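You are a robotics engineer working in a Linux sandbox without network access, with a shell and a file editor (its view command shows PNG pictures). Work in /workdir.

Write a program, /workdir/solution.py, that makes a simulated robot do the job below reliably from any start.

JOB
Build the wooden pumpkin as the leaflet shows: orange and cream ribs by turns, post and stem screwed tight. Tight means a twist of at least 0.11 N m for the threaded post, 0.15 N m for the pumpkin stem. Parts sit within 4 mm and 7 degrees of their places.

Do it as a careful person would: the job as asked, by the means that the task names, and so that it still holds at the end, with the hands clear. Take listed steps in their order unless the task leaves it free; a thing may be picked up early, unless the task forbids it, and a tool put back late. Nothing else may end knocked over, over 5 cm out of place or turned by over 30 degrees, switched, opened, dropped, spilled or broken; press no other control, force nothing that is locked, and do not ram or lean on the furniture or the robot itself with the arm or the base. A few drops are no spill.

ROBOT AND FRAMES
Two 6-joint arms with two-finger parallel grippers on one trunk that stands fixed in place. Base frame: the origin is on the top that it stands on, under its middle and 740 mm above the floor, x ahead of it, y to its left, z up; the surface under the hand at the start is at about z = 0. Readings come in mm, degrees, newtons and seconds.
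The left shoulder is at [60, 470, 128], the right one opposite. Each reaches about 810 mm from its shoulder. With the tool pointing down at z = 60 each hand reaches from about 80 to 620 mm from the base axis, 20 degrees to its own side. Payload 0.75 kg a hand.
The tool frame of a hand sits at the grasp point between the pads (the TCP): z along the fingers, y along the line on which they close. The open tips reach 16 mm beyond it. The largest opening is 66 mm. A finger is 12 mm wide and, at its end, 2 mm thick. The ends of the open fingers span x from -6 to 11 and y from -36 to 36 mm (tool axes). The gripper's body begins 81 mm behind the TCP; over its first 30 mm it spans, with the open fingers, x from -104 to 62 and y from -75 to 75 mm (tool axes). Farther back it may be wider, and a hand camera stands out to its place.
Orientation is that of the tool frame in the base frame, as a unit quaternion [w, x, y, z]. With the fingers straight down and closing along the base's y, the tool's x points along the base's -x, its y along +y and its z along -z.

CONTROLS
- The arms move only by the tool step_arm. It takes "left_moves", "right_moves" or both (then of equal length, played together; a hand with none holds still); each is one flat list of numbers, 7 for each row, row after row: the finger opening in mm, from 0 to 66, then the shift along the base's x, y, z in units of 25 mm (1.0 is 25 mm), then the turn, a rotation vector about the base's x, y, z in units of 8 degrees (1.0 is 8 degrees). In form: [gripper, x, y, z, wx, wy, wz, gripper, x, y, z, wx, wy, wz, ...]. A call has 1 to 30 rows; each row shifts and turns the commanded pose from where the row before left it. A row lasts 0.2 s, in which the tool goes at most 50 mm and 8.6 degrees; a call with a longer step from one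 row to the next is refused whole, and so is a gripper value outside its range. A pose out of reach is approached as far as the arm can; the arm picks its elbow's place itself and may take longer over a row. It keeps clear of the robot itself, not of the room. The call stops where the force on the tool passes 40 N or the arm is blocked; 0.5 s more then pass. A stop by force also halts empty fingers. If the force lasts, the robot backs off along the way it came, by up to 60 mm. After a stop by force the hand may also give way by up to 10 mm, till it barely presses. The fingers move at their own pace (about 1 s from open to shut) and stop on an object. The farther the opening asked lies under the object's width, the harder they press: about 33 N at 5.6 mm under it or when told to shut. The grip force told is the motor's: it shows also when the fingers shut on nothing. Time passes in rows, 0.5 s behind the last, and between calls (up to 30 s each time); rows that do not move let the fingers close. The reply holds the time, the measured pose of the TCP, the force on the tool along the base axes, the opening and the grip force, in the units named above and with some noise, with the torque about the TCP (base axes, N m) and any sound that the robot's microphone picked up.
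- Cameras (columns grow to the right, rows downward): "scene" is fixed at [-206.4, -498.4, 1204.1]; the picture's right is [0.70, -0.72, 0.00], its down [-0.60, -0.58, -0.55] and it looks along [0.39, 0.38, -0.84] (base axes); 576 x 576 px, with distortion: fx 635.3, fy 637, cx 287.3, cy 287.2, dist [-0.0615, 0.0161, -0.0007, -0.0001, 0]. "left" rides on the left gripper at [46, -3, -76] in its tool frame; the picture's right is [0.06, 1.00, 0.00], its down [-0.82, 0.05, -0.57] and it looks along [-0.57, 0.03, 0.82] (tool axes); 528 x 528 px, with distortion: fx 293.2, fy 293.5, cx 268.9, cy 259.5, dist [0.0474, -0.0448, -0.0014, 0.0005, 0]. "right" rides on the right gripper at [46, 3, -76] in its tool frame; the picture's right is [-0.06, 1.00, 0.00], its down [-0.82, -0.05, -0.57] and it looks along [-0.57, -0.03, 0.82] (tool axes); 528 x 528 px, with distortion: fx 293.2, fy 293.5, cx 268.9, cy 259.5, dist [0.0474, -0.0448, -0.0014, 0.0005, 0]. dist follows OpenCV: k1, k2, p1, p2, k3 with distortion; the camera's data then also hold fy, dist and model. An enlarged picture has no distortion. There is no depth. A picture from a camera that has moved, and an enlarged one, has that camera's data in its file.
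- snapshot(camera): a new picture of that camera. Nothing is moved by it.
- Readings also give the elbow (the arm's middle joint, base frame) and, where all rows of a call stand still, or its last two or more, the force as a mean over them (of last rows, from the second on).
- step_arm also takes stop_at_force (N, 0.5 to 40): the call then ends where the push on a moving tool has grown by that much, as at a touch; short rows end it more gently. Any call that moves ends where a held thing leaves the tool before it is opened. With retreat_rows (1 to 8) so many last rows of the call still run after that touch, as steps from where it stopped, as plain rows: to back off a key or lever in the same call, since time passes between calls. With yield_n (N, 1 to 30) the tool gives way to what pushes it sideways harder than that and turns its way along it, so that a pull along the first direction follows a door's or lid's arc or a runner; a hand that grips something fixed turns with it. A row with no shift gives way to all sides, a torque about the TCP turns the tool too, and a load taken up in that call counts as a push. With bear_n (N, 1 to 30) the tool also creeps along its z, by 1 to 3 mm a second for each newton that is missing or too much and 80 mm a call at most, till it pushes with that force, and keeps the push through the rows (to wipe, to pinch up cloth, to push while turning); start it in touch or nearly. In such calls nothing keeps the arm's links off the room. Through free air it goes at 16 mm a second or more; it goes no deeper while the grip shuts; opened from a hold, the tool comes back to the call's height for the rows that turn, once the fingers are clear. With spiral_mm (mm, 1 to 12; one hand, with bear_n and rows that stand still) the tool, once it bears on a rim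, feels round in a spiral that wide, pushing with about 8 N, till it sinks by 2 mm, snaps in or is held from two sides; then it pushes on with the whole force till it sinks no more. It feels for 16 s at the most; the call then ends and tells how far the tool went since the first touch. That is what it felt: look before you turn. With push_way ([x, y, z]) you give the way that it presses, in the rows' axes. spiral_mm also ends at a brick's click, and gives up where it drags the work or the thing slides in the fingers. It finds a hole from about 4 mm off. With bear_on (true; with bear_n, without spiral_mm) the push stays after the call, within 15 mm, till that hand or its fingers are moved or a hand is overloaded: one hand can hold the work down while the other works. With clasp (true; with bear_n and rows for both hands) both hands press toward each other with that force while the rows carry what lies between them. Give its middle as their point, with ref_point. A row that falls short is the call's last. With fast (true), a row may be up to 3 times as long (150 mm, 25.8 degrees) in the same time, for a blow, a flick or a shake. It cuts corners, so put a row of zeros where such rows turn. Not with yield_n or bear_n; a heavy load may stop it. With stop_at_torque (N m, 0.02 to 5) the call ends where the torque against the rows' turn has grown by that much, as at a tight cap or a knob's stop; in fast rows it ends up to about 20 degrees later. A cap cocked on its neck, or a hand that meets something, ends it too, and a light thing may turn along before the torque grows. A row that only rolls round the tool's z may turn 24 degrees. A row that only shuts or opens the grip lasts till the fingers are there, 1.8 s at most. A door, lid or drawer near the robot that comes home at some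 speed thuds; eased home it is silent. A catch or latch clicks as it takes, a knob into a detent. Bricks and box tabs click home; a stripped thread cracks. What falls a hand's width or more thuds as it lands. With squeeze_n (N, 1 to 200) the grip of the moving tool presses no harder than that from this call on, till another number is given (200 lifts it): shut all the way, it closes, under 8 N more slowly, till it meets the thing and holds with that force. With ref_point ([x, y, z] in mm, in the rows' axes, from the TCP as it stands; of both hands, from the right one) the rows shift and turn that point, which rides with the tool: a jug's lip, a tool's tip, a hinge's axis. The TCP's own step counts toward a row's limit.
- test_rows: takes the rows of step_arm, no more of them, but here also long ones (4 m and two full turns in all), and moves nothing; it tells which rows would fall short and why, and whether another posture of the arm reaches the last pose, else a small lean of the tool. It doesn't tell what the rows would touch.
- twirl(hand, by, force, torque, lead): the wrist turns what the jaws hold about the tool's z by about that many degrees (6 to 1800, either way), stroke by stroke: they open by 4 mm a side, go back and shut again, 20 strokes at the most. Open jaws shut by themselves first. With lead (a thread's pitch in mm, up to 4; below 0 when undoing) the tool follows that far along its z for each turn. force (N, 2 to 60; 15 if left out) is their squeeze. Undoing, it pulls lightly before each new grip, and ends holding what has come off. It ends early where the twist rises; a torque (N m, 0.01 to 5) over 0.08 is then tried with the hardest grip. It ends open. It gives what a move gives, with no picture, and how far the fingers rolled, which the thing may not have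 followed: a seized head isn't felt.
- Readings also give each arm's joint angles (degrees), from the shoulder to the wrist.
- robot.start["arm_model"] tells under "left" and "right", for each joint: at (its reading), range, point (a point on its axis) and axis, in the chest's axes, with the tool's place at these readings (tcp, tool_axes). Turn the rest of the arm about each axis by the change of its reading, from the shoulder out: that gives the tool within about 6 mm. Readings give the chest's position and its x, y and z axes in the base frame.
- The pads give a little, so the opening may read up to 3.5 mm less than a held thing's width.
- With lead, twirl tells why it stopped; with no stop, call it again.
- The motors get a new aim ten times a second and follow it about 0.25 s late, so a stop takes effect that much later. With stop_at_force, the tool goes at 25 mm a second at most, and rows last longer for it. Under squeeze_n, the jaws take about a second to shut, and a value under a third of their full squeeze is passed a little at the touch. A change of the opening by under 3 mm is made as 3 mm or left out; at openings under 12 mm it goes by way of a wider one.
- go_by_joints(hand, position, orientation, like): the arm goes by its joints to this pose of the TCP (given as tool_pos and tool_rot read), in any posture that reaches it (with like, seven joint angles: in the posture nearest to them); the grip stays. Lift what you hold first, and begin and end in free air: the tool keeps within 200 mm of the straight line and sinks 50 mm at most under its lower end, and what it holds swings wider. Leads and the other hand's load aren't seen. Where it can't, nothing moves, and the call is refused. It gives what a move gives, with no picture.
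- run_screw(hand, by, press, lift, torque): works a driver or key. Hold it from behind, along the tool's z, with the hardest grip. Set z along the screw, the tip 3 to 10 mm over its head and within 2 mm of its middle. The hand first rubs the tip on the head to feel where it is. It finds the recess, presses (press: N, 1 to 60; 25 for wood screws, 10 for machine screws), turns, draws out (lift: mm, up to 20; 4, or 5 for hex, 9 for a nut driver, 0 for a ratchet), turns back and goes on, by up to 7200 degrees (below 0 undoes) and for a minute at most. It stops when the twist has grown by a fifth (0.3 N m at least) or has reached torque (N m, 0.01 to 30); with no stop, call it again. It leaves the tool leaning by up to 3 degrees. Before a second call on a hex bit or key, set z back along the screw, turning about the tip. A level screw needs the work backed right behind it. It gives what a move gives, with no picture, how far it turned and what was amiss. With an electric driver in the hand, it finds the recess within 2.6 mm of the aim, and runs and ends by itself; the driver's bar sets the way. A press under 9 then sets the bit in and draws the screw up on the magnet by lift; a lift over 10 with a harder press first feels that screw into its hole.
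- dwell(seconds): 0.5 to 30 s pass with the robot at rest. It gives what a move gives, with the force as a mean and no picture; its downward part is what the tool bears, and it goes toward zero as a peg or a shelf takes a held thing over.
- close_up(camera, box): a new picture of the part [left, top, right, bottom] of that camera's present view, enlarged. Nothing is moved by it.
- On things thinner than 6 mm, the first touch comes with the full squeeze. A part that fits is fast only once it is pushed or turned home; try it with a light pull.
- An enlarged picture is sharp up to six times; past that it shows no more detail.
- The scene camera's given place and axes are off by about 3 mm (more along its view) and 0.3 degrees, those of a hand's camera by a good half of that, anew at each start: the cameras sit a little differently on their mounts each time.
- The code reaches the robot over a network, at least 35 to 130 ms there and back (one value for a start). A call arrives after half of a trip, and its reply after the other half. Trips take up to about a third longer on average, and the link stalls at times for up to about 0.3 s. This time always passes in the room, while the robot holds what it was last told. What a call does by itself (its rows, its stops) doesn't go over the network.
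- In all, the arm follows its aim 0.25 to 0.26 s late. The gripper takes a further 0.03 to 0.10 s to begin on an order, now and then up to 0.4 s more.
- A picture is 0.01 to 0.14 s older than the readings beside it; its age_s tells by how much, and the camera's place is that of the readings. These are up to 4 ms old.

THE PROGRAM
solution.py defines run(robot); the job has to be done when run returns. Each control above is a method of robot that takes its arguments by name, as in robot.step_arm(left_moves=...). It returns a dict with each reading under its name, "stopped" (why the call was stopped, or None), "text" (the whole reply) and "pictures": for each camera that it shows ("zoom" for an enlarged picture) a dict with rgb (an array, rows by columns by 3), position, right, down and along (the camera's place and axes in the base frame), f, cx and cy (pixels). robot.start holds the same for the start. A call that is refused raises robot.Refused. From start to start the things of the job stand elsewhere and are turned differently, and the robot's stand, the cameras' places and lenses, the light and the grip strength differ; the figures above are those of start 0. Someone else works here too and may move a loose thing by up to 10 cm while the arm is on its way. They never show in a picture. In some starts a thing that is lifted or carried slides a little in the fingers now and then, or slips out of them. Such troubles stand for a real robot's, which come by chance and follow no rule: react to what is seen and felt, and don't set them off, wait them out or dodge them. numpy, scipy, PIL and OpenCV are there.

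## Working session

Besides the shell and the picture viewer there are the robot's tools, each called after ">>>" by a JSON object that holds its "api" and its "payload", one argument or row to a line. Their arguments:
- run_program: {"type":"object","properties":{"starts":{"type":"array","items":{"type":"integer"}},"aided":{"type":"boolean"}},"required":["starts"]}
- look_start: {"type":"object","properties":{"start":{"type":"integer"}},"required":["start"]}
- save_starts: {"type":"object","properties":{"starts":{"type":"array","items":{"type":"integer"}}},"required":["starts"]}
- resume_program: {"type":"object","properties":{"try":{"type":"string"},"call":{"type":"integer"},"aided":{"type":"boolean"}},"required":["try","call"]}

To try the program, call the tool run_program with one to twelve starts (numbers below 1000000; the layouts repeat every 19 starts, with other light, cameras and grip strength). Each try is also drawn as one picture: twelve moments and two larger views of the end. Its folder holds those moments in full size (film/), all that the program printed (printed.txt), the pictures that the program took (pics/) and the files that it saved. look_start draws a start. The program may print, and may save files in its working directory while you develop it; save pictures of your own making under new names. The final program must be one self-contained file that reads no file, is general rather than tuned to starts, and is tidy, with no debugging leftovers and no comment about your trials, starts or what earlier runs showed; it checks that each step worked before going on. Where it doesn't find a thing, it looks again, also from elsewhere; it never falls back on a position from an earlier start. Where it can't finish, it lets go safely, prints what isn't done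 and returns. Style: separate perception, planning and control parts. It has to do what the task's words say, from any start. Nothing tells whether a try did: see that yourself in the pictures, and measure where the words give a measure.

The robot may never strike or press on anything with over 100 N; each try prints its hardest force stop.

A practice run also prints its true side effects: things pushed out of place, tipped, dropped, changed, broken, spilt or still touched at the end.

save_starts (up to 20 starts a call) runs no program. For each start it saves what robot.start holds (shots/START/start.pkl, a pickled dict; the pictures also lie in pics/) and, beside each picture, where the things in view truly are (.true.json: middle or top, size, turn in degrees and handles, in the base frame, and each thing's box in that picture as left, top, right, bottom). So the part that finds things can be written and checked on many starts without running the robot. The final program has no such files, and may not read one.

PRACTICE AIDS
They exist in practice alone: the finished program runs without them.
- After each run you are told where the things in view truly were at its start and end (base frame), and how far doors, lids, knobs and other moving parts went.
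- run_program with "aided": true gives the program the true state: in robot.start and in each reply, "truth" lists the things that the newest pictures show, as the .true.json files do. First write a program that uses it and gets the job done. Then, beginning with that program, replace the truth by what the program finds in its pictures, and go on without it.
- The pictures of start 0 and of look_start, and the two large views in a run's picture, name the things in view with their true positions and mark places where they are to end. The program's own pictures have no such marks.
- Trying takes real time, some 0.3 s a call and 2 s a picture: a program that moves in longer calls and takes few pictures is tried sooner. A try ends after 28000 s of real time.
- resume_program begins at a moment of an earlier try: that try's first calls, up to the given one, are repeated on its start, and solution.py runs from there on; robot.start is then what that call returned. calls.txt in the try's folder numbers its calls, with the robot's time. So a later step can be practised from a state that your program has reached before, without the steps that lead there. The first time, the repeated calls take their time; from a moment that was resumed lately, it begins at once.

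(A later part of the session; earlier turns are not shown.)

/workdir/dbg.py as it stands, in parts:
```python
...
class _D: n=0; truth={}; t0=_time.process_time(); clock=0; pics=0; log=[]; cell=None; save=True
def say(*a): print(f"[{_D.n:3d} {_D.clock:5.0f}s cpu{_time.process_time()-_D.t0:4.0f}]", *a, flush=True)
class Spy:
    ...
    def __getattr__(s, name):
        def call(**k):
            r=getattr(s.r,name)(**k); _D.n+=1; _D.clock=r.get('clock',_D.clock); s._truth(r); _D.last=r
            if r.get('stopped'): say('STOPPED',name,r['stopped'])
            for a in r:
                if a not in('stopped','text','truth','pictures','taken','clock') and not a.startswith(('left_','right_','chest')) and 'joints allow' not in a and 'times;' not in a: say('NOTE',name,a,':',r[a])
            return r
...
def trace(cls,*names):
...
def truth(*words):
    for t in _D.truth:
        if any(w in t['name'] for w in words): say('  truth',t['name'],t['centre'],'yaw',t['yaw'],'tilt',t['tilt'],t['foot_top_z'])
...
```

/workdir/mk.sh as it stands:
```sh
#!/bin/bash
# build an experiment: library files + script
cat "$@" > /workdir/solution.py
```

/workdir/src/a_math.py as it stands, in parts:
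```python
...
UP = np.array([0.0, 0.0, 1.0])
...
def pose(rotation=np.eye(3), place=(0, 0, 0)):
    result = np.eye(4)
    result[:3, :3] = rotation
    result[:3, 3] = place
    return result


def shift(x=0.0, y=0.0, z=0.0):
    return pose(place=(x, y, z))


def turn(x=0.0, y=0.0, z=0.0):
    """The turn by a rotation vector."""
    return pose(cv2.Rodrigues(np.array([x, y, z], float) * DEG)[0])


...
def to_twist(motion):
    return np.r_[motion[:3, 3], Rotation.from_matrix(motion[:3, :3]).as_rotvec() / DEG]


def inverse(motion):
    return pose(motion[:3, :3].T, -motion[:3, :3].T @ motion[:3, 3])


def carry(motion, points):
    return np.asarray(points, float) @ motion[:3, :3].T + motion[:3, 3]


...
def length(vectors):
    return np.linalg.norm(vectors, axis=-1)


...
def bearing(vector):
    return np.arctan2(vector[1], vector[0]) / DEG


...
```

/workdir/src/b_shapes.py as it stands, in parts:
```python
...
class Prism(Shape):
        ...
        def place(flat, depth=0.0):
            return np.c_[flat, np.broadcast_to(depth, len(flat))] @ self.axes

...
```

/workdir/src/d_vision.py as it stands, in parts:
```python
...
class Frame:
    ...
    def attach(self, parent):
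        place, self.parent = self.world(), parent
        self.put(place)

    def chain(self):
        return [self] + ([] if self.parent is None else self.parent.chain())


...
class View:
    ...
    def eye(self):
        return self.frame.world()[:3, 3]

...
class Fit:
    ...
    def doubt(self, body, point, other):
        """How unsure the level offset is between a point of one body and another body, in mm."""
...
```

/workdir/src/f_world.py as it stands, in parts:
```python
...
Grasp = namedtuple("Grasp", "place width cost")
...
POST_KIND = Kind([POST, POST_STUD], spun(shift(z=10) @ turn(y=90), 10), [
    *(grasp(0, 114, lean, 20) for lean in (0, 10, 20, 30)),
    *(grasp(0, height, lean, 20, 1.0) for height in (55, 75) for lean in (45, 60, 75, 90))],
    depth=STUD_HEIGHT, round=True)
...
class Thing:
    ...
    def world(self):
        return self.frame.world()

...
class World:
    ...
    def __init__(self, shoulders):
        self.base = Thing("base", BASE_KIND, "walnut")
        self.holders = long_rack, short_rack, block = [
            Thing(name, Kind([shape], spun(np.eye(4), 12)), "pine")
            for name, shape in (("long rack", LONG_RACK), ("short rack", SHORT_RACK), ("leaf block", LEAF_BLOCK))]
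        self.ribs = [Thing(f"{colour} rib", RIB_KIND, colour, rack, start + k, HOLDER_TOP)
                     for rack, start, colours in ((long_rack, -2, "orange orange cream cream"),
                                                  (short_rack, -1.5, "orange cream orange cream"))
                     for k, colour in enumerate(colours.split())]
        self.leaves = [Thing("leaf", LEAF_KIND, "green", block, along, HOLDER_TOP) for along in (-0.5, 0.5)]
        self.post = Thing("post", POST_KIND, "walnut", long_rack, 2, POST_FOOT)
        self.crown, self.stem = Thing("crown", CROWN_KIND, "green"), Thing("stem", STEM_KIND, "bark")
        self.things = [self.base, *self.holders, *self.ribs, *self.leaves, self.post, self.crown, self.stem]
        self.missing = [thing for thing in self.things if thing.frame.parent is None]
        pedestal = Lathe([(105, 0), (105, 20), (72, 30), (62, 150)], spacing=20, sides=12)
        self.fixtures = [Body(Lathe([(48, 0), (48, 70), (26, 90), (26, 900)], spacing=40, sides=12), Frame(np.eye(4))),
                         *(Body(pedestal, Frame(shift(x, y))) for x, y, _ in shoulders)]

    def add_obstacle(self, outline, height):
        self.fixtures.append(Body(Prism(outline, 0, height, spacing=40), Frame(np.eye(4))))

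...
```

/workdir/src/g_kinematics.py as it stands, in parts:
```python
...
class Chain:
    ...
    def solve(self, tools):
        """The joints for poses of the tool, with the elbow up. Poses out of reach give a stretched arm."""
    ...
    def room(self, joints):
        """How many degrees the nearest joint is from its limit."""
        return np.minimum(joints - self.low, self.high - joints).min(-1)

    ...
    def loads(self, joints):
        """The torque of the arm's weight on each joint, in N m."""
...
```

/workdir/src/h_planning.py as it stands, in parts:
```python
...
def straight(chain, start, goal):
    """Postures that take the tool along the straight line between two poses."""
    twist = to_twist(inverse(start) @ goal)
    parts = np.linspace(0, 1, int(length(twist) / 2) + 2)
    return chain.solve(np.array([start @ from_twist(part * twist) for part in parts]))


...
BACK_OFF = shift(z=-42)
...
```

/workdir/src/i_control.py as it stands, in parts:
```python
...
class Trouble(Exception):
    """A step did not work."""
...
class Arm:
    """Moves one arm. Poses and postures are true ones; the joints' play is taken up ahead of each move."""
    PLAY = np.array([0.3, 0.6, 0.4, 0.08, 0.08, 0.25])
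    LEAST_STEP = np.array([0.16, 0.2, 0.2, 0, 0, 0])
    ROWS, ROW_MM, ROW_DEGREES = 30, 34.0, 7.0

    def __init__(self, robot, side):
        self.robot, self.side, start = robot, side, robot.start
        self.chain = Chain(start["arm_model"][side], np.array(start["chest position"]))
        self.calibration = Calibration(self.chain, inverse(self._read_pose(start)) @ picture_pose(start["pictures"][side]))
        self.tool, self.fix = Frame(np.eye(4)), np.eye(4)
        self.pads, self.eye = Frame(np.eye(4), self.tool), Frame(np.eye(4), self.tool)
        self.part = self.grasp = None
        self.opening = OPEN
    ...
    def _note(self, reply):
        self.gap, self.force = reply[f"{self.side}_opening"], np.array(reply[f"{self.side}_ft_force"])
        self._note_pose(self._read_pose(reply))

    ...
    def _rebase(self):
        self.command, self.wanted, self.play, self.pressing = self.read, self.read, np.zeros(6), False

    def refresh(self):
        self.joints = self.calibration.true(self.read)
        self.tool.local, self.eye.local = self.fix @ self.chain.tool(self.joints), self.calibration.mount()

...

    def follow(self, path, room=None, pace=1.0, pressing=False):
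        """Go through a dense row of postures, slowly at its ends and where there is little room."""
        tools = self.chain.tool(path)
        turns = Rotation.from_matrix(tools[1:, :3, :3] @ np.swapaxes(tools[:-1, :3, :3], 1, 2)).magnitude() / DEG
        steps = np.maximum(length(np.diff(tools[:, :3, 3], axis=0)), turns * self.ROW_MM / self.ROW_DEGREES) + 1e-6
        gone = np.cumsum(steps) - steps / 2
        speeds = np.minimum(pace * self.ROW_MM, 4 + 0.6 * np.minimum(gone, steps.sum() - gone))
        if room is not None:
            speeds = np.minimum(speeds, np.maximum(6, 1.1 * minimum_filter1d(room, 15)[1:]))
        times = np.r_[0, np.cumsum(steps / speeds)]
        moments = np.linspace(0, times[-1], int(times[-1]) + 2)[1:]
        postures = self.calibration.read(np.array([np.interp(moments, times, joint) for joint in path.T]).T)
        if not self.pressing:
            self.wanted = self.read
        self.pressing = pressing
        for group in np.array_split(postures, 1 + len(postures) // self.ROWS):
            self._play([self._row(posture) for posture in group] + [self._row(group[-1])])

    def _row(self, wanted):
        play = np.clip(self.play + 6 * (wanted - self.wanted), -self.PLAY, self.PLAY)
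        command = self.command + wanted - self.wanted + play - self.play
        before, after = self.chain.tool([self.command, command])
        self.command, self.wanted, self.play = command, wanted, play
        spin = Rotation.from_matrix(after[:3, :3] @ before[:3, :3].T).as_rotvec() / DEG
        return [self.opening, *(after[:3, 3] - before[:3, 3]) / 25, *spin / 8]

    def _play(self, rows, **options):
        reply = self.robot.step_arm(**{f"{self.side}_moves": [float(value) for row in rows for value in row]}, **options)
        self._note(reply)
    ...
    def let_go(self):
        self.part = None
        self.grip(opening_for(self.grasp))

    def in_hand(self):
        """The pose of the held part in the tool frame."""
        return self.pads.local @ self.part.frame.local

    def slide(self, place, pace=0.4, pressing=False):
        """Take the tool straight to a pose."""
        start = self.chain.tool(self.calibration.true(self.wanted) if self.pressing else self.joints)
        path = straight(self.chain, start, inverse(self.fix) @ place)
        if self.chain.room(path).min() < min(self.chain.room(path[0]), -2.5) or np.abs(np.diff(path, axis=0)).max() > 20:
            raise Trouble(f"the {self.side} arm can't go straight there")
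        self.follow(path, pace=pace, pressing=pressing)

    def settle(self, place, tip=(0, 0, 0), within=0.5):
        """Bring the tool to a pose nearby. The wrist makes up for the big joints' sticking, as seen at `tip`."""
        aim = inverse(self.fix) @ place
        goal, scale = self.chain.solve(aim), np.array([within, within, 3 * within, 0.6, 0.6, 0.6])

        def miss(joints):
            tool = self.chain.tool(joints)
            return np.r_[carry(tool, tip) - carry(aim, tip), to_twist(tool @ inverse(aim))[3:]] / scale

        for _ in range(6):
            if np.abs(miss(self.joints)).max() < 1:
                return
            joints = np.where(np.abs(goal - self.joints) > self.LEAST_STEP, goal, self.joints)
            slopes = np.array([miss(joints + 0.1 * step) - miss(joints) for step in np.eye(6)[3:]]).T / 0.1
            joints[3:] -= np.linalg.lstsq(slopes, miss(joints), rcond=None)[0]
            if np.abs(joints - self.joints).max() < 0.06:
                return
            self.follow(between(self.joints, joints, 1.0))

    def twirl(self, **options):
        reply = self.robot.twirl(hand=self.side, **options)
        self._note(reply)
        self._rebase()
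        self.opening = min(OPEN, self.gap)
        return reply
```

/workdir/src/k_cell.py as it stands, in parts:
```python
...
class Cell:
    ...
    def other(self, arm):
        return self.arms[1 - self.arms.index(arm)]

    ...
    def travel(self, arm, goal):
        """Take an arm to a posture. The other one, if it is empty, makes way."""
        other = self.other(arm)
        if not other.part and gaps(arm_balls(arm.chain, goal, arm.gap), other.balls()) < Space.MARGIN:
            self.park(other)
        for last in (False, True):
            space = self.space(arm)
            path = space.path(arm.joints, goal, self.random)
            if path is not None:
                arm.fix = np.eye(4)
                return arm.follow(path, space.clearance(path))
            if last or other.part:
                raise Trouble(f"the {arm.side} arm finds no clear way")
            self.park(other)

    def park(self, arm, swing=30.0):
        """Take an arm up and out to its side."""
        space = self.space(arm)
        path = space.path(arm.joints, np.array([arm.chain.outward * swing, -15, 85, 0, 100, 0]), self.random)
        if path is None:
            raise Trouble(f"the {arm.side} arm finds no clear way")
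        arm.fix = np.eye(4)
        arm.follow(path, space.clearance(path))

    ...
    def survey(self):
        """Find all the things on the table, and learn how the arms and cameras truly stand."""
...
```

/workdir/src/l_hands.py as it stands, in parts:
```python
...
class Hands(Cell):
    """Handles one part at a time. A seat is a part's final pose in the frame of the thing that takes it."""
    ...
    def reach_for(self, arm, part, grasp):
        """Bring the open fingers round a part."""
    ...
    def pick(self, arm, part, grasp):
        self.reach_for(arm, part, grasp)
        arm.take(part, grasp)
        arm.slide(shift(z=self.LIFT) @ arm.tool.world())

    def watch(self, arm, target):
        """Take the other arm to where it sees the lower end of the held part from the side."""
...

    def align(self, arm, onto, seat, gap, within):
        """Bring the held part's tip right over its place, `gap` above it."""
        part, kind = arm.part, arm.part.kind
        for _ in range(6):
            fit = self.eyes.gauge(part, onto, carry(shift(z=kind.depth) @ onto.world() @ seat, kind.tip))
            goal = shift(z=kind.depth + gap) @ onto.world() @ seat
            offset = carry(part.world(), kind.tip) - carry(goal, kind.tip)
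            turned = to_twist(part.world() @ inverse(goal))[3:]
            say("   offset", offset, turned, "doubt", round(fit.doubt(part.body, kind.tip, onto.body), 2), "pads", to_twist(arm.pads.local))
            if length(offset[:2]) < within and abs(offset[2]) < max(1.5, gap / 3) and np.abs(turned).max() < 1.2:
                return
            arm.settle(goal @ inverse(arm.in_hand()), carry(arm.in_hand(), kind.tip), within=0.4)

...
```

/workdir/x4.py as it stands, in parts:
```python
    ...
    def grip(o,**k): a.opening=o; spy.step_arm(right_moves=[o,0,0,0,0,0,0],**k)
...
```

```bash
cd /workdir; python3 - <<'E'
import re
s=open('src/i_control.py').read()
s=s.replace('''    LEAST_STEP = np.array([0.16, 0.2, 0.2, 0, 0, 0])
    ROWS, ROW_MM, ROW_DEGREES = 30, 34.0, 7.0
''','''    SAG = np.array([0, 0.14, 0.13, 0.5, 0.5, 0])
    LEAST_STEP = np.array([0.16, 0.2, 0.2, 0, 0, 0])
    ROWS, ROW_MM, ROW_DEGREES = 30, 34.0, 7.0
''')
s=s.replace('''        self.command, self.wanted, self.play, self.pressing = self.read, self.read, np.zeros(6), False
''','''        """Guess the robot's command, which was set anew, from the readings."""
        self.command, self.in_step = self.read - self.SAG * self.chain.loads(self.read), False
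        self.wanted, self.play, self.owed = self.read, np.zeros(6), np.zeros(6)

    def fall_in_step(self):
        """Make the guessed command the robot's own, so that single joints can be moved alone. Needs free air."""
        if not self.in_step:
            self._rebase()
            tool = self.chain.tool(self.command)
            try:
                self._note(self.robot.go_by_joints(
                    hand=self.side, position=tool[:3, 3].tolist(), like=np.insert(self.command, 2, 0).tolist(),
                    orientation=np.roll(Rotation.from_matrix(tool[:3, :3]).as_quat(), 1).tolist()))
                self.in_step = True
            except self.robot.Refused:
                pass
''')
s=s.replace("def follow(self, path, room=None, pace=1.0, pressing=False):","def follow(self, path, room=None, pace=1.0):")
s=s.replace('''        if not self.pressing:
            self.wanted = self.read
        self.pressing = pressing
        for group in''','''        self.ease()
        for group in''')
s=s.replace('''    def _row(self, wanted):
        play = np.clip(self.play + 6 * (wanted - self.wanted), -self.PLAY, self.PLAY)
        command = self.command + wanted - self.wanted + play - self.play
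        before, after = self.chain.tool([self.command, command])
        self.command, self.wanted, self.play = command, wanted, play
        spin''','''    def _row(self, wanted):
        play = np.clip(self.play + 6 * (wanted - self.wanted), -self.PLAY, self.PLAY)
        command = self.command + wanted - self.wanted + play - self.play
        self.wanted, self.play = wanted, play
        return self._row_to(command)

    def _row_to(self, command):
        before, after = self.chain.tool([self.command, command])
        self.command = command
        spin''')
a=s.index('    def slide(self'); b=s.index('    def settle(')
s=s[:a]+'''    def slide(self, place, pace=0.4):
        """Take the tool straight to a pose."""
        path = straight(self.chain, self.chain.tool(self.joints), inverse(self.fix) @ place)
        if self.chain.room(path).min() < min(self.chain.room(path[0]), -2.5) or np.abs(np.diff(path, axis=0)).max() > 20:
            raise Trouble(f"the {self.side} arm can't go straight there")
        self.follow(path, pace=pace)

    def push(self, by):
        """Shift the command straight down. What the tool does not follow is owed, and makes it press."""
        start, read, count = self.chain.tool(self.command), self.read, int(abs(by) / 2.5) + 1
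        way = (self.chain.tool(read) @ inverse(self.chain.tool(self.joints)))[:3, 2]
        commands = self.chain.solve(np.array([shift(*-way * by * (k + 1) / count) @ start for k in range(count)]))
        self.owed = self.owed + commands[-1] - self.command + read
        self._play([[*self._row_to(command)[:4], 0, 0, 0] for command in commands] + [[self.opening] + [0] * 6])
        self.owed = self.owed - self.read

    def overtravel(self):
        """How many mm the pushes have gone farther than the tool."""
        return self.chain.tool(self.read)[2, 3] - self.chain.tool(self.read + self.owed)[2, 3]

    def ease(self):
        """Stop pressing."""
        strain = self.play + self.owed
        self.play, self.owed = np.clip(strain, -self.PLAY, self.PLAY), np.zeros(6)
        if np.abs(strain - self.play).max() > 0.1:
            self._play([self._row_to(self.command + self.play - strain)])
        self.wanted = self.read

    def roll(self, to, step, **options):
        """Turn the last joint alone to an angle; say whether it got there without a stop."""
        count = int(abs(to - self.command[5]) / step) + 1
        commands = [np.r_[self.command[:5], angle] for angle in np.linspace(self.command[5], to, count + 1)[1:]]
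        for start in range(0, count, self.ROWS):
            self._play([[self.opening, 0, 0, 0, *self._row_to(command)[4:]] for command in commands[start:start + self.ROWS]], **options)

'''+s[b:]
s=s[:s.index('    def twirl(')].rstrip()+'\n\n\n'
open('src/i_control.py','w').write(s)

s=open('src/k_cell.py').read()
s=s.replace('''        other = self.other(arm)
        if not other.part and gaps''','''        other = self.other(arm)
        arm.fall_in_step()
        if not other.part and gaps''')
s=s.replace('''        """Take an arm up and out to its side."""
''','''        """Take an arm up and out to its side."""
        arm.fall_in_step()
''')
open('src/k_cell.py','w').write(s.rstrip()+'\n\n\n')
s=open('src/j_eyes.py').read(); open('src/j_eyes.py','w').write(s.rstrip()+'\n\n\n')

s=open('src/l_hands.py').read()
s=s[:s.index('    def align(')]+'''    def offset(self, part, onto, seat):
        """Where the part's tip is from the mouth of its place."""
        return carry(part.world(), part.kind.tip) - carry(onto.world() @ seat, part.kind.tip) - part.kind.depth * UP

    def aim(self, arm, onto, seat, gap):
        """Bring the held part's tip right over its place, `gap` above it, by the joints' readings."""
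        kind = arm.part.kind
        arm.settle(shift(z=kind.depth + gap) @ onto.world() @ seat @ inverse(arm.in_hand()),
                   carry(arm.in_hand(), kind.tip))

    def gauge(self, part, onto, seat, loose=()):
        return self.eyes.gauge(part, onto, carry(shift(z=part.kind.depth) @ onto.world() @ seat, part.kind.tip), loose)

    def align(self, arm, onto, seat, gap, within):
        """Aim till the cameras confirm it."""
        part = arm.part
        for _ in range(4):
            fit = self.gauge(part, onto, seat)
            offset = self.offset(part, onto, seat)
            turned = to_twist(part.world() @ inverse(onto.world() @ seat))[3:]
            say("   offset", offset, turned, "doubt", round(fit.doubt(part.body, part.kind.tip, onto.body), 2), "pads", to_twist(arm.pads.local))
            if length(offset[:2]) < within and abs(offset[2] - gap) < max(1.5, gap / 3) and np.abs(turned).max() < 1.2:
                return
            self.aim(arm, onto, seat, gap)

    def hover(self, arm, onto, seats):
        part, kind = arm.part, arm.part.kind
        grasp = arm.grasp._replace(place=inverse(arm.in_hand()))
        hold = self.hold(arm, part, grasp, [onto.world() @ seat for seat in seats], kind.depth + self.HOVER)
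        seat = inverse(onto.world()) @ hold.place
        self.travel(arm, hold.joints[2])
        self.watch(arm, carry(shift(z=kind.depth) @ hold.place, kind.tip))
        self.align(arm, onto, seat, self.HOVER, within=2.0)
        return seat

    def press_in(self, arm, onto, seat):
        """Push the held part down till it stops; tell how deep it has gone."""
        part = arm.part
        for _ in range(40):
            before = self.offset(part, onto, seat)
            if before[2] > 1.0 and length(before[:2]) > 1.0 + 0.3 * max(before[2] - 3, 0):
                self.aim(arm, onto, seat, max(before[2], 2.0))
                say("   aimed", self.offset(part, onto, seat))
                continue
            arm.push(2.0 if before[2] > -3 else 4.0)
            after = self.offset(part, onto, seat)
            say("   pushed", after, "over", round(arm.overtravel(), 1), arm.force, arm.gap)
            if arm.overtravel() > (10 if after[2] > -3 else 14) and before[2] - after[2] < 0.7:
                break
        return -self.offset(part, onto, seat)[2]

    def insert(self, arm, onto, seat, depth):
        part = arm.part
        for _ in range(5):
            arm.slide(shift(z=part.kind.depth + 5) @ onto.world() @ seat @ inverse(arm.in_hand()), pace=0.15)
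            self.gauge(part, onto, seat)
            if self.press_in(arm, onto, seat) > depth - 2:
                arm.ease()
                self.gauge(part, onto, seat)
                say("   in", self.offset(part, onto, seat), to_twist(inverse(onto.world() @ seat) @ part.world()))
                if -self.offset(part, onto, seat)[2] > depth - 2:
                    return
        raise Trouble(f"the {part.name} does not go in")

    def release(self, arm, onto):
        part = arm.part
        arm.ease()
        part.frame.attach(onto.frame)
        arm.let_go()
        arm.slide(arm.tool.world() @ BACK_OFF)


'''
open('src/l_hands.py','w').write(s)
E
cat >> dbg.py <<'E'
def dump(cell,name):
    """checkpoint of the program's knowledge"""
    w=cell.world; frames=[t.frame for t in w.things]+[a.pads for a in cell.arms]
    st=dict(things=[(t.frame.local,None if t.frame.parent is None else frames.index(t.frame.parent)) for t in w.things],missing=[w.things.index(t) for t in w.missing],
        fixtures=w.fixtures[3:] and [(b.shape.facets[0][0][:,:2],b.shape.far) for b in w.fixtures[3:]],scene=cell.eyes.scene.frame.local,
        arms=[dict(d={k:getattr(a,k) for k in('fix','opening','command','in_step','wanted','play','owed','read','gap')},cal=a.calibration.values,pads=a.pads.local,colour=cell.eyes.cameras[a].lens.table_colour,
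                   part=a.part and w.things.index(a.part),grasp=a.grasp and tuple(a.grasp)) for a in cell.arms],extra=getattr(cell,'extra',None))
    _pickle.dump(st,open(name+'.pkl','wb')); say('CHECKPOINT',name,'call',_D.n)
def load(cls,robot,start,path):
    spy=Spy(robot); spy.start=_pickle.load(open(f'/workdir/shots/{start}/start.pkl','rb')); cell=cls(spy); st=_pickle.load(open(path,'rb'))
    w=cell.world; frames=[t.frame for t in w.things]+[a.pads for a in cell.arms]
    for t,(l,p) in zip(w.things,st['things']): t.frame.local=l; t.frame.parent=None if p is None else frames[p]
    w.missing=[w.things[k] for k in st['missing']]
    for o,h in st['fixtures']: w.add_obstacle(o,h)
    cell.eyes.scene.frame.local=st['scene']; cell.extra=st['extra']
    for a,d in zip(cell.arms,st['arms']):
        a.__dict__.update(d['d']); a.calibration.values=d['cal']; a.pads.local=d['pads']; cell.eyes.cameras[a].lens.table_colour=d['colour']
        a.part=None if d['part'] is None else w.things[d['part']]; a.grasp=d['grasp'] and Grasp(*d['grasp']); a.refresh()
    return cell
E
cat > x5.py <<'E'
trace(Hands,'pick','hover','release','reach_for')
def run(robot):
    cell=Hands(Spy(robot)); w=cell.world
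    try:
        _D.save=False; cell.survey(); _D.save=True; dump(cell,'survey')
        plan=cell.plan(w.post,[w.base.world()]); arm=plan.arm
        cell.pick(arm,w.post,plan.grasp)
        seat=cell.hover(arm,w.base,[np.eye(4)])
        cell.insert(arm,w.base,seat,9)
        cell.release(arm,w.base)
        cell.eyes.gauge(w.post,w.base,w.base.world()[:3,3],loose=[w.post]); say('post',to_twist(inverse(w.base.world())@w.post.world())); truth('post','base')
        arm=cell.arms[1]; g=POST_KIND.grasps[0]
        cell.reach_for(arm,w.post,g); dump(cell,'around')
    except Exception: print(_tb.format_exc())
    print(' '*1500)
E
./mk.sh src/[a-y]_*.py dbg.py x5.py
```

```text
(no output)
```

>>> {"api": "run_program", "payload": {
  "starts": [1],
  "aided": true
}}

```text
start 1: the program ran to its end; ended at 185 s after 98 calls; force stops 0; side effects: none; picture: runs/018_start1/film.png
truly, at the start (base frame, mm): round pumpkin base middle [252.0, -18.0, 19.0], turned -87.0 degrees; orange rib middle [427.0, 394.0, 78.0], turned 163.0 degrees; cream rib middle [402.0, 310.0, 78.0], turned 163.0 degrees; orange rib middle [415.0, 352.0, 78.0], turned 163.0 degrees; cream rib middle [450.0, -313.0, 78.0], turned 143.0 degrees; orange rib middle [477.0, -278.0, 78.0], turned 143.0 degrees; cream rib middle [389.0, 268.0, 78.0], turned 163.0 degrees; orange rib middle [423.0, -348.0, 78.0], turned 143.0 degrees; cream rib middle [397.0, -383.0, 78.0], turned 143.0 degrees; green crown middle [158.0, 149.0, 11.0], turned -96.0 degrees; wooden leaf middle [149.0, -188.0, 43.0], turned -178.0 degrees; wooden leaf middle [151.0, -232.0, 43.0], turned -178.0 degrees; threaded post middle [370.0, 228.0, 81.0], turned 73.0 degrees; pumpkin stem middle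 [327.0, -186.0, 22.0], turned 73.0 degrees; short rib rack middle [432.0, -327.0, 11.0], turned -127.0 degrees; long rib rack middle [396.0, 312.0, 11.0], turned -107.0 degrees
truly, at the end (base frame, mm): round pumpkin base middle [252.0, -18.0, 19.0], turned -87.0 degrees; orange rib middle [427.0, 394.0, 78.0], turned 163.0 degrees; cream rib middle [402.0, 310.0, 78.0], turned 163.0 degrees; orange rib middle [415.0, 352.0, 78.0], turned 163.0 degrees; cream rib middle [450.0, -313.0, 78.0], turned 143.0 degrees; orange rib middle [477.0, -278.0, 78.0], turned 143.0 degrees; cream rib middle [389.0, 268.0, 78.0], turned 163.0 degrees; orange rib middle [423.0, -348.0, 78.0], turned 143.0 degrees; cream rib middle [397.0, -383.0, 78.0], turned 143.0 degrees; green crown middle [158.0, 149.0, 11.0], turned -96.0 degrees; wooden leaf middle [149.0, -188.0, 43.0], turned -178.0 degrees; wooden leaf middle [151.0, -232.0, 43.0], turned -178.0 degrees; threaded post middle [252.0, -18.0, 104.0], turned 152.0 degrees; leaf block middle [173.0, -210.0, 11.0], turned -88.0 degrees; short rib rack middle [432.0, -327.0, 11.0], turned -127.0 degrees; long rib rack middle [396.0, 312.0, 11.0], turned -107.0 degrees
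3 -8.17] over 16.8 [ 5.  -6.5 13.3] 18.2
[ 84   162s cpu  23]   fit f0084_38 post:0.81/0.74/0.88 base:0.87/0.00/0.87 | pads[-0.4 -0.1 -0.  -2.1  0.1 -0.4]
[ 84   162s cpu  23]    in [ 0.16  0.12 -8.43] [ 0.18  0.06  5.57 -0.2  -0.05 -0.65]
[ 84   162s cpu  23] release left base
[ 89   166s cpu  24]   fit f0089_39 post:0.85/0.64/0.92 base:0.90/0.00/0.88 | post[-0.2 -0.2  0.3  0.1  0.   5.1] cam[-0.   0.1  0.7  0.   0.  -0. ] left[-1.  -0.3  1.2 -0.   0.  -0.2]
[ 89   166s cpu  24] post [ 0.06 -0.1   5.9  -0.1  -0.04 19.41]
[ 89   166s cpu  24]   truth round pumpkin base [252.0, -18.0, 19.0] yaw -87.0 tilt 0 [0.0, 38.0]
[ 89   166s cpu  24]   truth threaded post [252.0, -18.0, 104.0] yaw 152.0 tilt 0 [29.0, 180.0]
[ 89   166s cpu  24] reach_for right post
[ 91   168s cpu  24]   fit f0091_40 base:0.87 post:0.93 | base[ 0.6  0.3 -0.   0.   0.  -0.2]
[ 95   181s cpu  24]   fit f0095_41 base:0.91 post:0.80 | base[-2.   0.8 -0.   0.  -0.   0.5]
[ 98   185s cpu  24] CHECKPOINT around call 98
```

```bash
cd /workdir; sed -n '/CHECKPOINT survey/,$p' runs/018_start1/printed.txt | cut -c1-230; ls runs/018_start1 | head -5
```

```text
[ 44   109s cpu  21] CHECKPOINT survey call 44
[ 44   109s cpu  21] pick left post
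[ 44   109s cpu  21] reach_for left post
[ 46   115s cpu  22]   fit f0046_34 rack:0.86 rib:0.84 rib:0.85 rib:0.82 rib:0.85 post:0.87 | long rack[ 0.9  1.1 -0.  -0.   0.   0.2] orange rib[-0.3  0.1 -0.9  0.2 -0.   1.1] orange rib[-0.5 -0.1 -0.9  0.  -0.1  2. ] post[ 0.1 -
[ 49   123s cpu  22]   fit f0049_35 rack:0.86 rib:0.00 rib:0.60 rib:0.87 rib:0.82 post:0.79 | long rack[-1.  -0.   0.   0.  -0.  -0.1] orange rib[ 0.   0.  -0.1  0.6 -0.7 -0.4] post[ 0.1 -0.  -0.  -0.8  0.4  0. ] left[-0.2 -0.1  0
[ 55   131s cpu  22] hover left base
[ 60   142s cpu  23]   fit f0060_36 post:0.87/0.78/0.81 base:0.88/0.00/0.88 | pads[-0.1  0.8  0.6 -0.2 -0.4 -0.1] left[-0.2 -0.5 -1.4  0.1  0.1 -0. ] base[ 0.9 -0.4 -0.  -0.   0.   0. ]
[ 60   142s cpu  23]    offset [-1.77  0.46 15.88] [ 0.48 -0.55 -0.09] doubt 0.1 pads [-0.11  0.82  0.62 -0.17 -0.4  -0.06]
[ 64   144s cpu  23]   fit f0064_37 post:0.85/0.84/0.82 base:0.89/0.00/0.88 | 
[ 70   150s cpu  23]    aimed [-0.43  0.4   6.85]
[ 71   151s cpu  23]    pushed [-0.99  0.04  3.04] over -1.8 [  7.3 -15.    2.7] 18.2
[ 72   152s cpu  23]    pushed [-1.41  0.75  0.53] over -2.3 [  9.2 -15.5   2.1] 18.2
[ 73   153s cpu  23]    pushed [-1.43  0.31 -0.47] over -1.3 [  9.5 -15.1   3.8] 18.2
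[ 74   154s cpu  23]    pushed [-1.35  0.59 -3.07] over -1.9 [  6.9 -14.5   1.3] 18.2
[ 75   155s cpu  23]    pushed [-1.7   0.8  -6.58] over -1.4 [  9.2 -14.1   1.7] 18.2
[ 76   156s cpu  23]    pushed [ 0.05 -0.16 -7.86] over 1.3 [ 4.7 -7.9  1.7] 18.2
[ 77   157s cpu  23]    pushed [ 0.32 -1.01 -7.94] over 5.1 [  7.9 -13.7   7.2] 18.2
[ 78   159s cpu  23]    pushed [ 0.37 -1.41 -8.04] over 9.0 [  6.1 -10.    8.5] 18.2
[ 79   160s cpu  23]    pushed [ 0.5  -2.02 -8.03] over 13.0 [ 5.7 -7.8 11.2] 18.2
[ 80   161s cpu  23]    pushed [ 0.84 -3.33 -8.17] over 16.8 [ 5.  -6.5 13.3] 18.2
[ 84   162s cpu  23]   fit f0084_38 post:0.81/0.74/0.88 base:0.87/0.00/0.87 | pads[-0.4 -0.1 -0.  -2.1  0.1 -0.4]
[ 84   162s cpu  23]    in [ 0.16  0.12 -8.43] [ 0.18  0.06  5.57 -0.2  -0.05 -0.65]
[ 84   162s cpu  23] release left base
[ 89   166s cpu  24]   fit f0089_39 post:0.85/0.64/0.92 base:0.90/0.00/0.88 | post[-0.2 -0.2  0.3  0.1  0.   5.1] cam[-0.   0.1  0.7  0.   0.  -0. ] left[-1.  -0.3  1.2 -0.   0.  -0.2]
[ 89   166s cpu  24] post [ 0.06 -0.1   5.9  -0.1  -0.04 19.41]
[ 89   166s cpu  24]   truth round pumpkin base [252.0, -18.0, 19.0] yaw -87.0 tilt 0 [0.0, 38.0]
[ 89   166s cpu  24]   truth threaded post [252.0, -18.0, 104.0] yaw 152.0 tilt 0 [29.0, 180.0]
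[ 89   166s cpu  24] reach_for right post
[ 91   168s cpu  24]   fit f0091_40 base:0.87 post:0.93 | base[ 0.6  0.3 -0.   0.   0.  -0.2]
[ 95   181s cpu  24]   fit f0095_41 base:0.91 post:0.80 | base[-2.   0.8 -0.   0.  -0.   0.5]
[ 98   185s cpu  24] CHECKPOINT around call 98
                                                                                                                                                                                                                                      
around.pkl
calls.txt
f0046_34.jpg
f0049_35.jpg
f0060_36.jpg
```

```bash
cd /workdir; cat > x6.py <<'E'
def run(robot):
    cell=load(Hands,robot,1,'/workdir/runs/018_start1/around.pkl'); w=cell.world; a=cell.arms[1]; spy=a.robot; post=w.post
    def show(tag):
        r=_D.last; p=spy.snapshot(camera='right')
        say(tag,round(a.read[5],1),round(a.command[5]-a.read[5],2),a.tool.world()[:3,3],r['right_opening'],r['right_ft_force'],r['right_ft_torque'][2],[(t['centre'][:2],t['yaw'],t['foot_top_z'][0]) for t in p['truth'] if 'post' in t['name'] or 'base' in t['name']])
    try:
      for s in range(6):
        a.grip(34); a.roll(-160,23); show('back')
        T=a.tool.world(); goal=shift(*w.base.world()[:2,3],141)@turn(z=bearing(T[:,0])+180)@turn(y=180)
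        a.settle(goal); show('settled')
        a.grip(0); a.push(3); show('grip')
        for k,to in enumerate((0,160) if s<4 else np.arange(-120,161,40)):
            a.roll(to,8); show('fwd')
            if _D.last['right_ft_torque'][2]>0.4: return
        a.ease()
    except Exception: print(_tb.format_exc())
E
./mk.sh src/[a-y]_*.py dbg.py x6.py
```

```text
(no output)
```

>>> {"api": "resume_program", "payload": {
  "try": "018_start1",
  "call": 98,
  "aided": true
}}

```text
start 1: the program ran to its end; ended at 200 s after 14 calls; force stops 0; side effects: rp post is still touched; picture: runs/019_start1/film.png
truly, at the start (base frame, mm): round pumpkin base middle [252.0, -18.0, 19.0], turned -87.0 degrees; orange rib middle [427.0, 394.0, 78.0], turned 163.0 degrees; cream rib middle [402.0, 310.0, 78.0], turned 163.0 degrees; orange rib middle [415.0, 352.0, 78.0], turned 163.0 degrees; cream rib middle [450.0, -313.0, 78.0], turned 143.0 degrees; orange rib middle [477.0, -278.0, 78.0], turned 143.0 degrees; cream rib middle [389.0, 268.0, 78.0], turned 163.0 degrees; orange rib middle [423.0, -348.0, 78.0], turned 143.0 degrees; cream rib middle [397.0, -383.0, 78.0], turned 143.0 degrees; green crown middle [158.0, 149.0, 11.0], turned -96.0 degrees; wooden leaf middle [149.0, -188.0, 43.0], turned -178.0 degrees; wooden leaf middle [151.0, -232.0, 43.0], turned -178.0 degrees; threaded post middle [370.0, 228.0, 81.0], turned 73.0 degrees; pumpkin stem middle [327.0, -186.0, 22.0], turned 73.0 degrees; short rib rack middle [432.0, -327.0, 11.0], turned -127.0 degrees; long rib rack middle [396.0, 312.0, 11.0], turned -107.0 degrees
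truly, at the end (base frame, mm): round pumpkin base middle [252.0, -18.0, 19.0], turned -87.0 degrees; orange rib middle [427.0, 394.0, 78.0], turned 163.0 degrees; cream rib middle [402.0, 310.0, 78.0], turned 163.0 degrees; orange rib middle [415.0, 352.0, 78.0], turned 163.0 degrees; cream rib middle [450.0, -313.0, 78.0], turned 143.0 degrees; orange rib middle [477.0, -278.0, 78.0], turned 143.0 degrees; cream rib middle [389.0, 268.0, 78.0], turned 163.0 degrees; orange rib middle [423.0, -348.0, 78.0], turned 143.0 degrees; cream rib middle [397.0, -383.0, 78.0], turned 143.0 degrees; green crown middle [158.0, 149.0, 11.0], turned -96.0 degrees; wooden leaf middle [149.0, -188.0, 43.0], turned -178.0 degrees; wooden leaf middle [151.0, -232.0, 43.0], turned -178.0 degrees; threaded post middle [253.0, -18.0, 104.0], turned -7.0 degrees; leaf block middle [173.0, -210.0, 11.0], turned -88.0 degrees; short rib rack middle [432.0, -327.0, 11.0], turned -127.0 degrees; long rib rack middle [396.0, 312.0, 11.0], turned -107.0 degrees
[  3   188s cpu   0] back -159.5 -0.49 [251.63 -16.43 143.85] 34.0 [-1.4, -1.2, 0.8] -0.08 [([252.0, -18.0], -87.0, 0.0), ([252.0, -18.0], 152.0, 29.0)]
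[  9   193s cpu   0] settled -159.1 0.02 [250.73 -17.35 140.92] 34.0 [-3.9, -7.6, -2.3] 0.12 [([252.0, -18.0], -87.0, 0.0), ([252.0, -18.0], 152.0, 29.0)]
[ 12   195s cpu   0] grip -159.1 0.04 [251.82 -16.83 141.04] 18.6 [1.2, 3.4, 5.3] -0.03 [([252.0, -18.0], -87.0, 0.0), ([253.0, -18.0], 152.0, 29.0)]
[ 14   200s cpu   0] fwd -0.6 0.6 [250.85 -18.35 140.63] 18.6 [-1.7, -7.0, 0.3] 0.12 [([252.0, -18.0], -87.0, 0.0), ([253.0, -18.0], -7.0, 29.0)]
Traceback (most recent call last):
  File "solution.py", line 1803, in run
    if _D.last['right_ft_torque'][2]>0.4: return
       ~~~~~~~^^^^^^^^^^^^^^^^^^^
KeyError: 'right_ft_torque'
```

```bash
cd /workdir; cut -c1-200 $(ls -d runs/* | tail -1)/printed.txt
```

```text
[  3   188s cpu   0] back -159.5 -0.49 [251.63 -16.43 143.85] 34.0 [-1.4, -1.2, 0.8] -0.08 [([252.0, -18.0], -87.0, 0.0), ([252.0, -18.0], 152.0, 29.0)]
[  9   193s cpu   0] settled -159.1 0.02 [250.73 -17.35 140.92] 34.0 [-3.9, -7.6, -2.3] 0.12 [([252.0, -18.0], -87.0, 0.0), ([252.0, -18.0], 152.0, 29.0)]
[ 12   195s cpu   0] grip -159.1 0.04 [251.82 -16.83 141.04] 18.6 [1.2, 3.4, 5.3] -0.03 [([252.0, -18.0], -87.0, 0.0), ([253.0, -18.0], 152.0, 29.0)]
[ 14   200s cpu   0] fwd -0.6 0.6 [250.85 -18.35 140.63] 18.6 [-1.7, -7.0, 0.3] 0.12 [([252.0, -18.0], -87.0, 0.0), ([253.0, -18.0], -7.0, 29.0)]
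Traceback (most recent call last):
  File "solution.py", line 1803, in run
    if _D.last['right_ft_torque'][2]>0.4: return
       ~~~~~~~^^^^^^^^^^^^^^^^^^^
KeyError: 'right_ft_torque'
```

```bash
cd /workdir; sed -i "s/if r.get('stopped'): say('STOPPED'/if 'right_ft_torque' in r: _D.move=r\n            if r.get('stopped'): say('STOPPED'/" dbg.py; sed -i 's/_D.last/_D.move/g; s/a.push(3)/a.push(6)/' x6.py; ./mk.sh src/[a-y]_*.py dbg.py x6.py
```

```text
(no output)
```

>>> {"api": "resume_program", "payload": {
  "try": "018_start1",
  "call": 98,
  "aided": true
}}

```text
start 1: the program ran to its end; ended at 318 s after 107 calls; force stops 1, the hardest at 52 N; side effects: rp post is still touched; picture: runs/020_start1/film.png
truly, at the start (base frame, mm): round pumpkin base middle [252.0, -18.0, 19.0], turned -87.0 degrees; orange rib middle [427.0, 394.0, 78.0], turned 163.0 degrees; cream rib middle [402.0, 310.0, 78.0], turned 163.0 degrees; orange rib middle [415.0, 352.0, 78.0], turned 163.0 degrees; cream rib middle [450.0, -313.0, 78.0], turned 143.0 degrees; orange rib middle [477.0, -278.0, 78.0], turned 143.0 degrees; cream rib middle [389.0, 268.0, 78.0], turned 163.0 degrees; orange rib middle [423.0, -348.0, 78.0], turned 143.0 degrees; cream rib middle [397.0, -383.0, 78.0], turned 143.0 degrees; green crown middle [158.0, 149.0, 11.0], turned -96.0 degrees; wooden leaf middle [149.0, -188.0, 43.0], turned -178.0 degrees; wooden leaf middle [151.0, -232.0, 43.0], turned -178.0 degrees; threaded post middle [370.0, 228.0, 81.0], turned 73.0 degrees; pumpkin stem middle [327.0, -186.0, 22.0], turned 73.0 degrees; short rib rack middle [432.0, -327.0, 11.0], turned -127.0 degrees; long rib rack middle [396.0, 312.0, 11.0],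 turned -107.0 degrees
truly, at the end (base frame, mm): round pumpkin base middle [277.0, -12.0, 19.0], turned -88.0 degrees; orange rib middle [427.0, 394.0, 78.0], turned 163.0 degrees; cream rib middle [402.0, 310.0, 78.0], turned 163.0 degrees; orange rib middle [415.0, 352.0, 78.0], turned 163.0 degrees; cream rib middle [450.0, -313.0, 78.0], turned 143.0 degrees; orange rib middle [477.0, -278.0, 78.0], turned 143.0 degrees; cream rib middle [389.0, 268.0, 78.0], turned 163.0 degrees; orange rib middle [423.0, -348.0, 78.0], turned 143.0 degrees; cream rib middle [397.0, -383.0, 78.0], turned 143.0 degrees; green crown middle [158.0, 149.0, 11.0], turned -96.0 degrees; wooden leaf middle [149.0, -188.0, 43.0], turned -178.0 degrees; wooden leaf middle [151.0, -232.0, 43.0], turned -178.0 degrees; threaded post middle [277.0, -12.0, 99.0], turned 152.0 degrees; pumpkin stem middle [327.0, -186.0, 22.0], turned 73.0 degrees; leaf block middle [173.0, -210.0, 11.0], turned -88.0 degrees; short rib rack middle [432.0, -327.0, 11.0], turned -127.0 degrees
28] 18.6 [5.0, 10.2, 4.3] 0.11 [([253.0, -17.0], -87.0, 0.0), ([253.0, -17.0], -81.0, 25.0)]
[ 83   292s cpu   0] fwd -80.2 0.21 [251.03 -17.   141.2 ] 18.6 [2.3, 2.6, 0.7] 0.13 [([253.0, -17.0], -87.0, 0.0), ([253.0, -17.0], -121.0, 24.0)]
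[ 85   294s cpu   0] fwd -40.5 0.46 [251.13 -16.9  141.09] 18.6 [3.9, 5.4, 4.0] 0.16 [([253.0, -17.0], -87.0, 0.0), ([253.0, -17.0], -161.0, 24.0)]
[ 87   296s cpu   1] fwd -0.5 0.5 [251.03 -17.3  141.  ] 18.6 [-0.7, -3.0, -0.2] 0.19 [([253.0, -17.0], -87.0, 0.0), ([253.0, -17.0], 165.0, 24.0)]
[ 89   298s cpu   1] fwd 39.5 0.5 [250.73 -17.1  141.  ] 18.6 [1.6, 1.3, 1.1] 0.3 [([253.0, -17.0], -87.0, 0.0), ([253.0, -17.0], 153.0, 24.0)]
[ 91   299s cpu   1] fwd 79.8 0.18 [249.63 -16.89 140.81] 18.6 [3.3, 3.8, 1.7] 0.19 [([253.0, -17.0], -87.0, 0.0), ([253.0, -17.0], 153.0, 24.0)]
[ 93   301s cpu   1] fwd 119.6 0.35 [248.49 -13.79 141.18] 16.8 [1.8, 5.9, 0.7] 0.12 [([255.0, -19.0], -89.0, 0.0), ([255.0, -19.0], 151.0, 24.0)]
[ 95   303s cpu   1] fwd 159.3 0.72 [255.8  -16.07 141.32] 12.8 [3.2, 3.0, 3.8] 0.13 [([257.0, -29.0], -95.0, 0.0), ([257.0, -29.0], 145.0, 24.0)]
[ 99   310s cpu   1] back -158.7 -1.25 [246.19 -19.82 147.37] 34.4 [-6.3, -13.1, -0.2] -0.28 [([275.0, -17.0], -87.0, 0.0), ([275.0, -16.0], 153.0, 24.0)]
[106   317s cpu   1] settled -159.4 -1.14 [248.63 -15.72 145.35] 33.6 [-16.2, -14.9, 31.5] -0.49 [([277.0, -12.0], -88.0, 0.0), ([277.0, -12.0], 152.0, 24.0)]
[107   318s cpu   1] STOPPED step_arm stopped in row 1 (right hand): the force on the tool passed its limit at 52 N (the readings are from after the stop); the commanded pose is now the measured one
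[107   318s cpu   1] NOTE step_arm stops so far : 1, the hardest at 52 N
[107   318s cpu   1] NOTE step_arm stopped in row 1 (right hand) : the force on the tool passed its limit at 52 N (the readings are from after the stop); the commanded pose is now the measured one
Traceback (most recent call last):
  File "solution.py", line 1801, in run
    a.grip(0); a.push(6); show('grip')
    ~~~~~~^^^
  File "solution.py", line 1221, in grip
    self._play([[opening, 0, 0, 0, 0, 0, 0]])
    ~~~~~~~~~~^^^^^^^^^^^^^^^^^^^^^^^^^^^^^^^
  File "solution.py", line 1212, in _play
    raise Trouble(f"the {self.side} arm stopped: {reply['stopped'] or 'out of reach'}")
<run_path>.Trouble: the right arm stopped: stopped in row 1 (right hand): the force on the tool passed its limit at 52 N (the readings are from after the stop); the commanded pose is now the measured one
```

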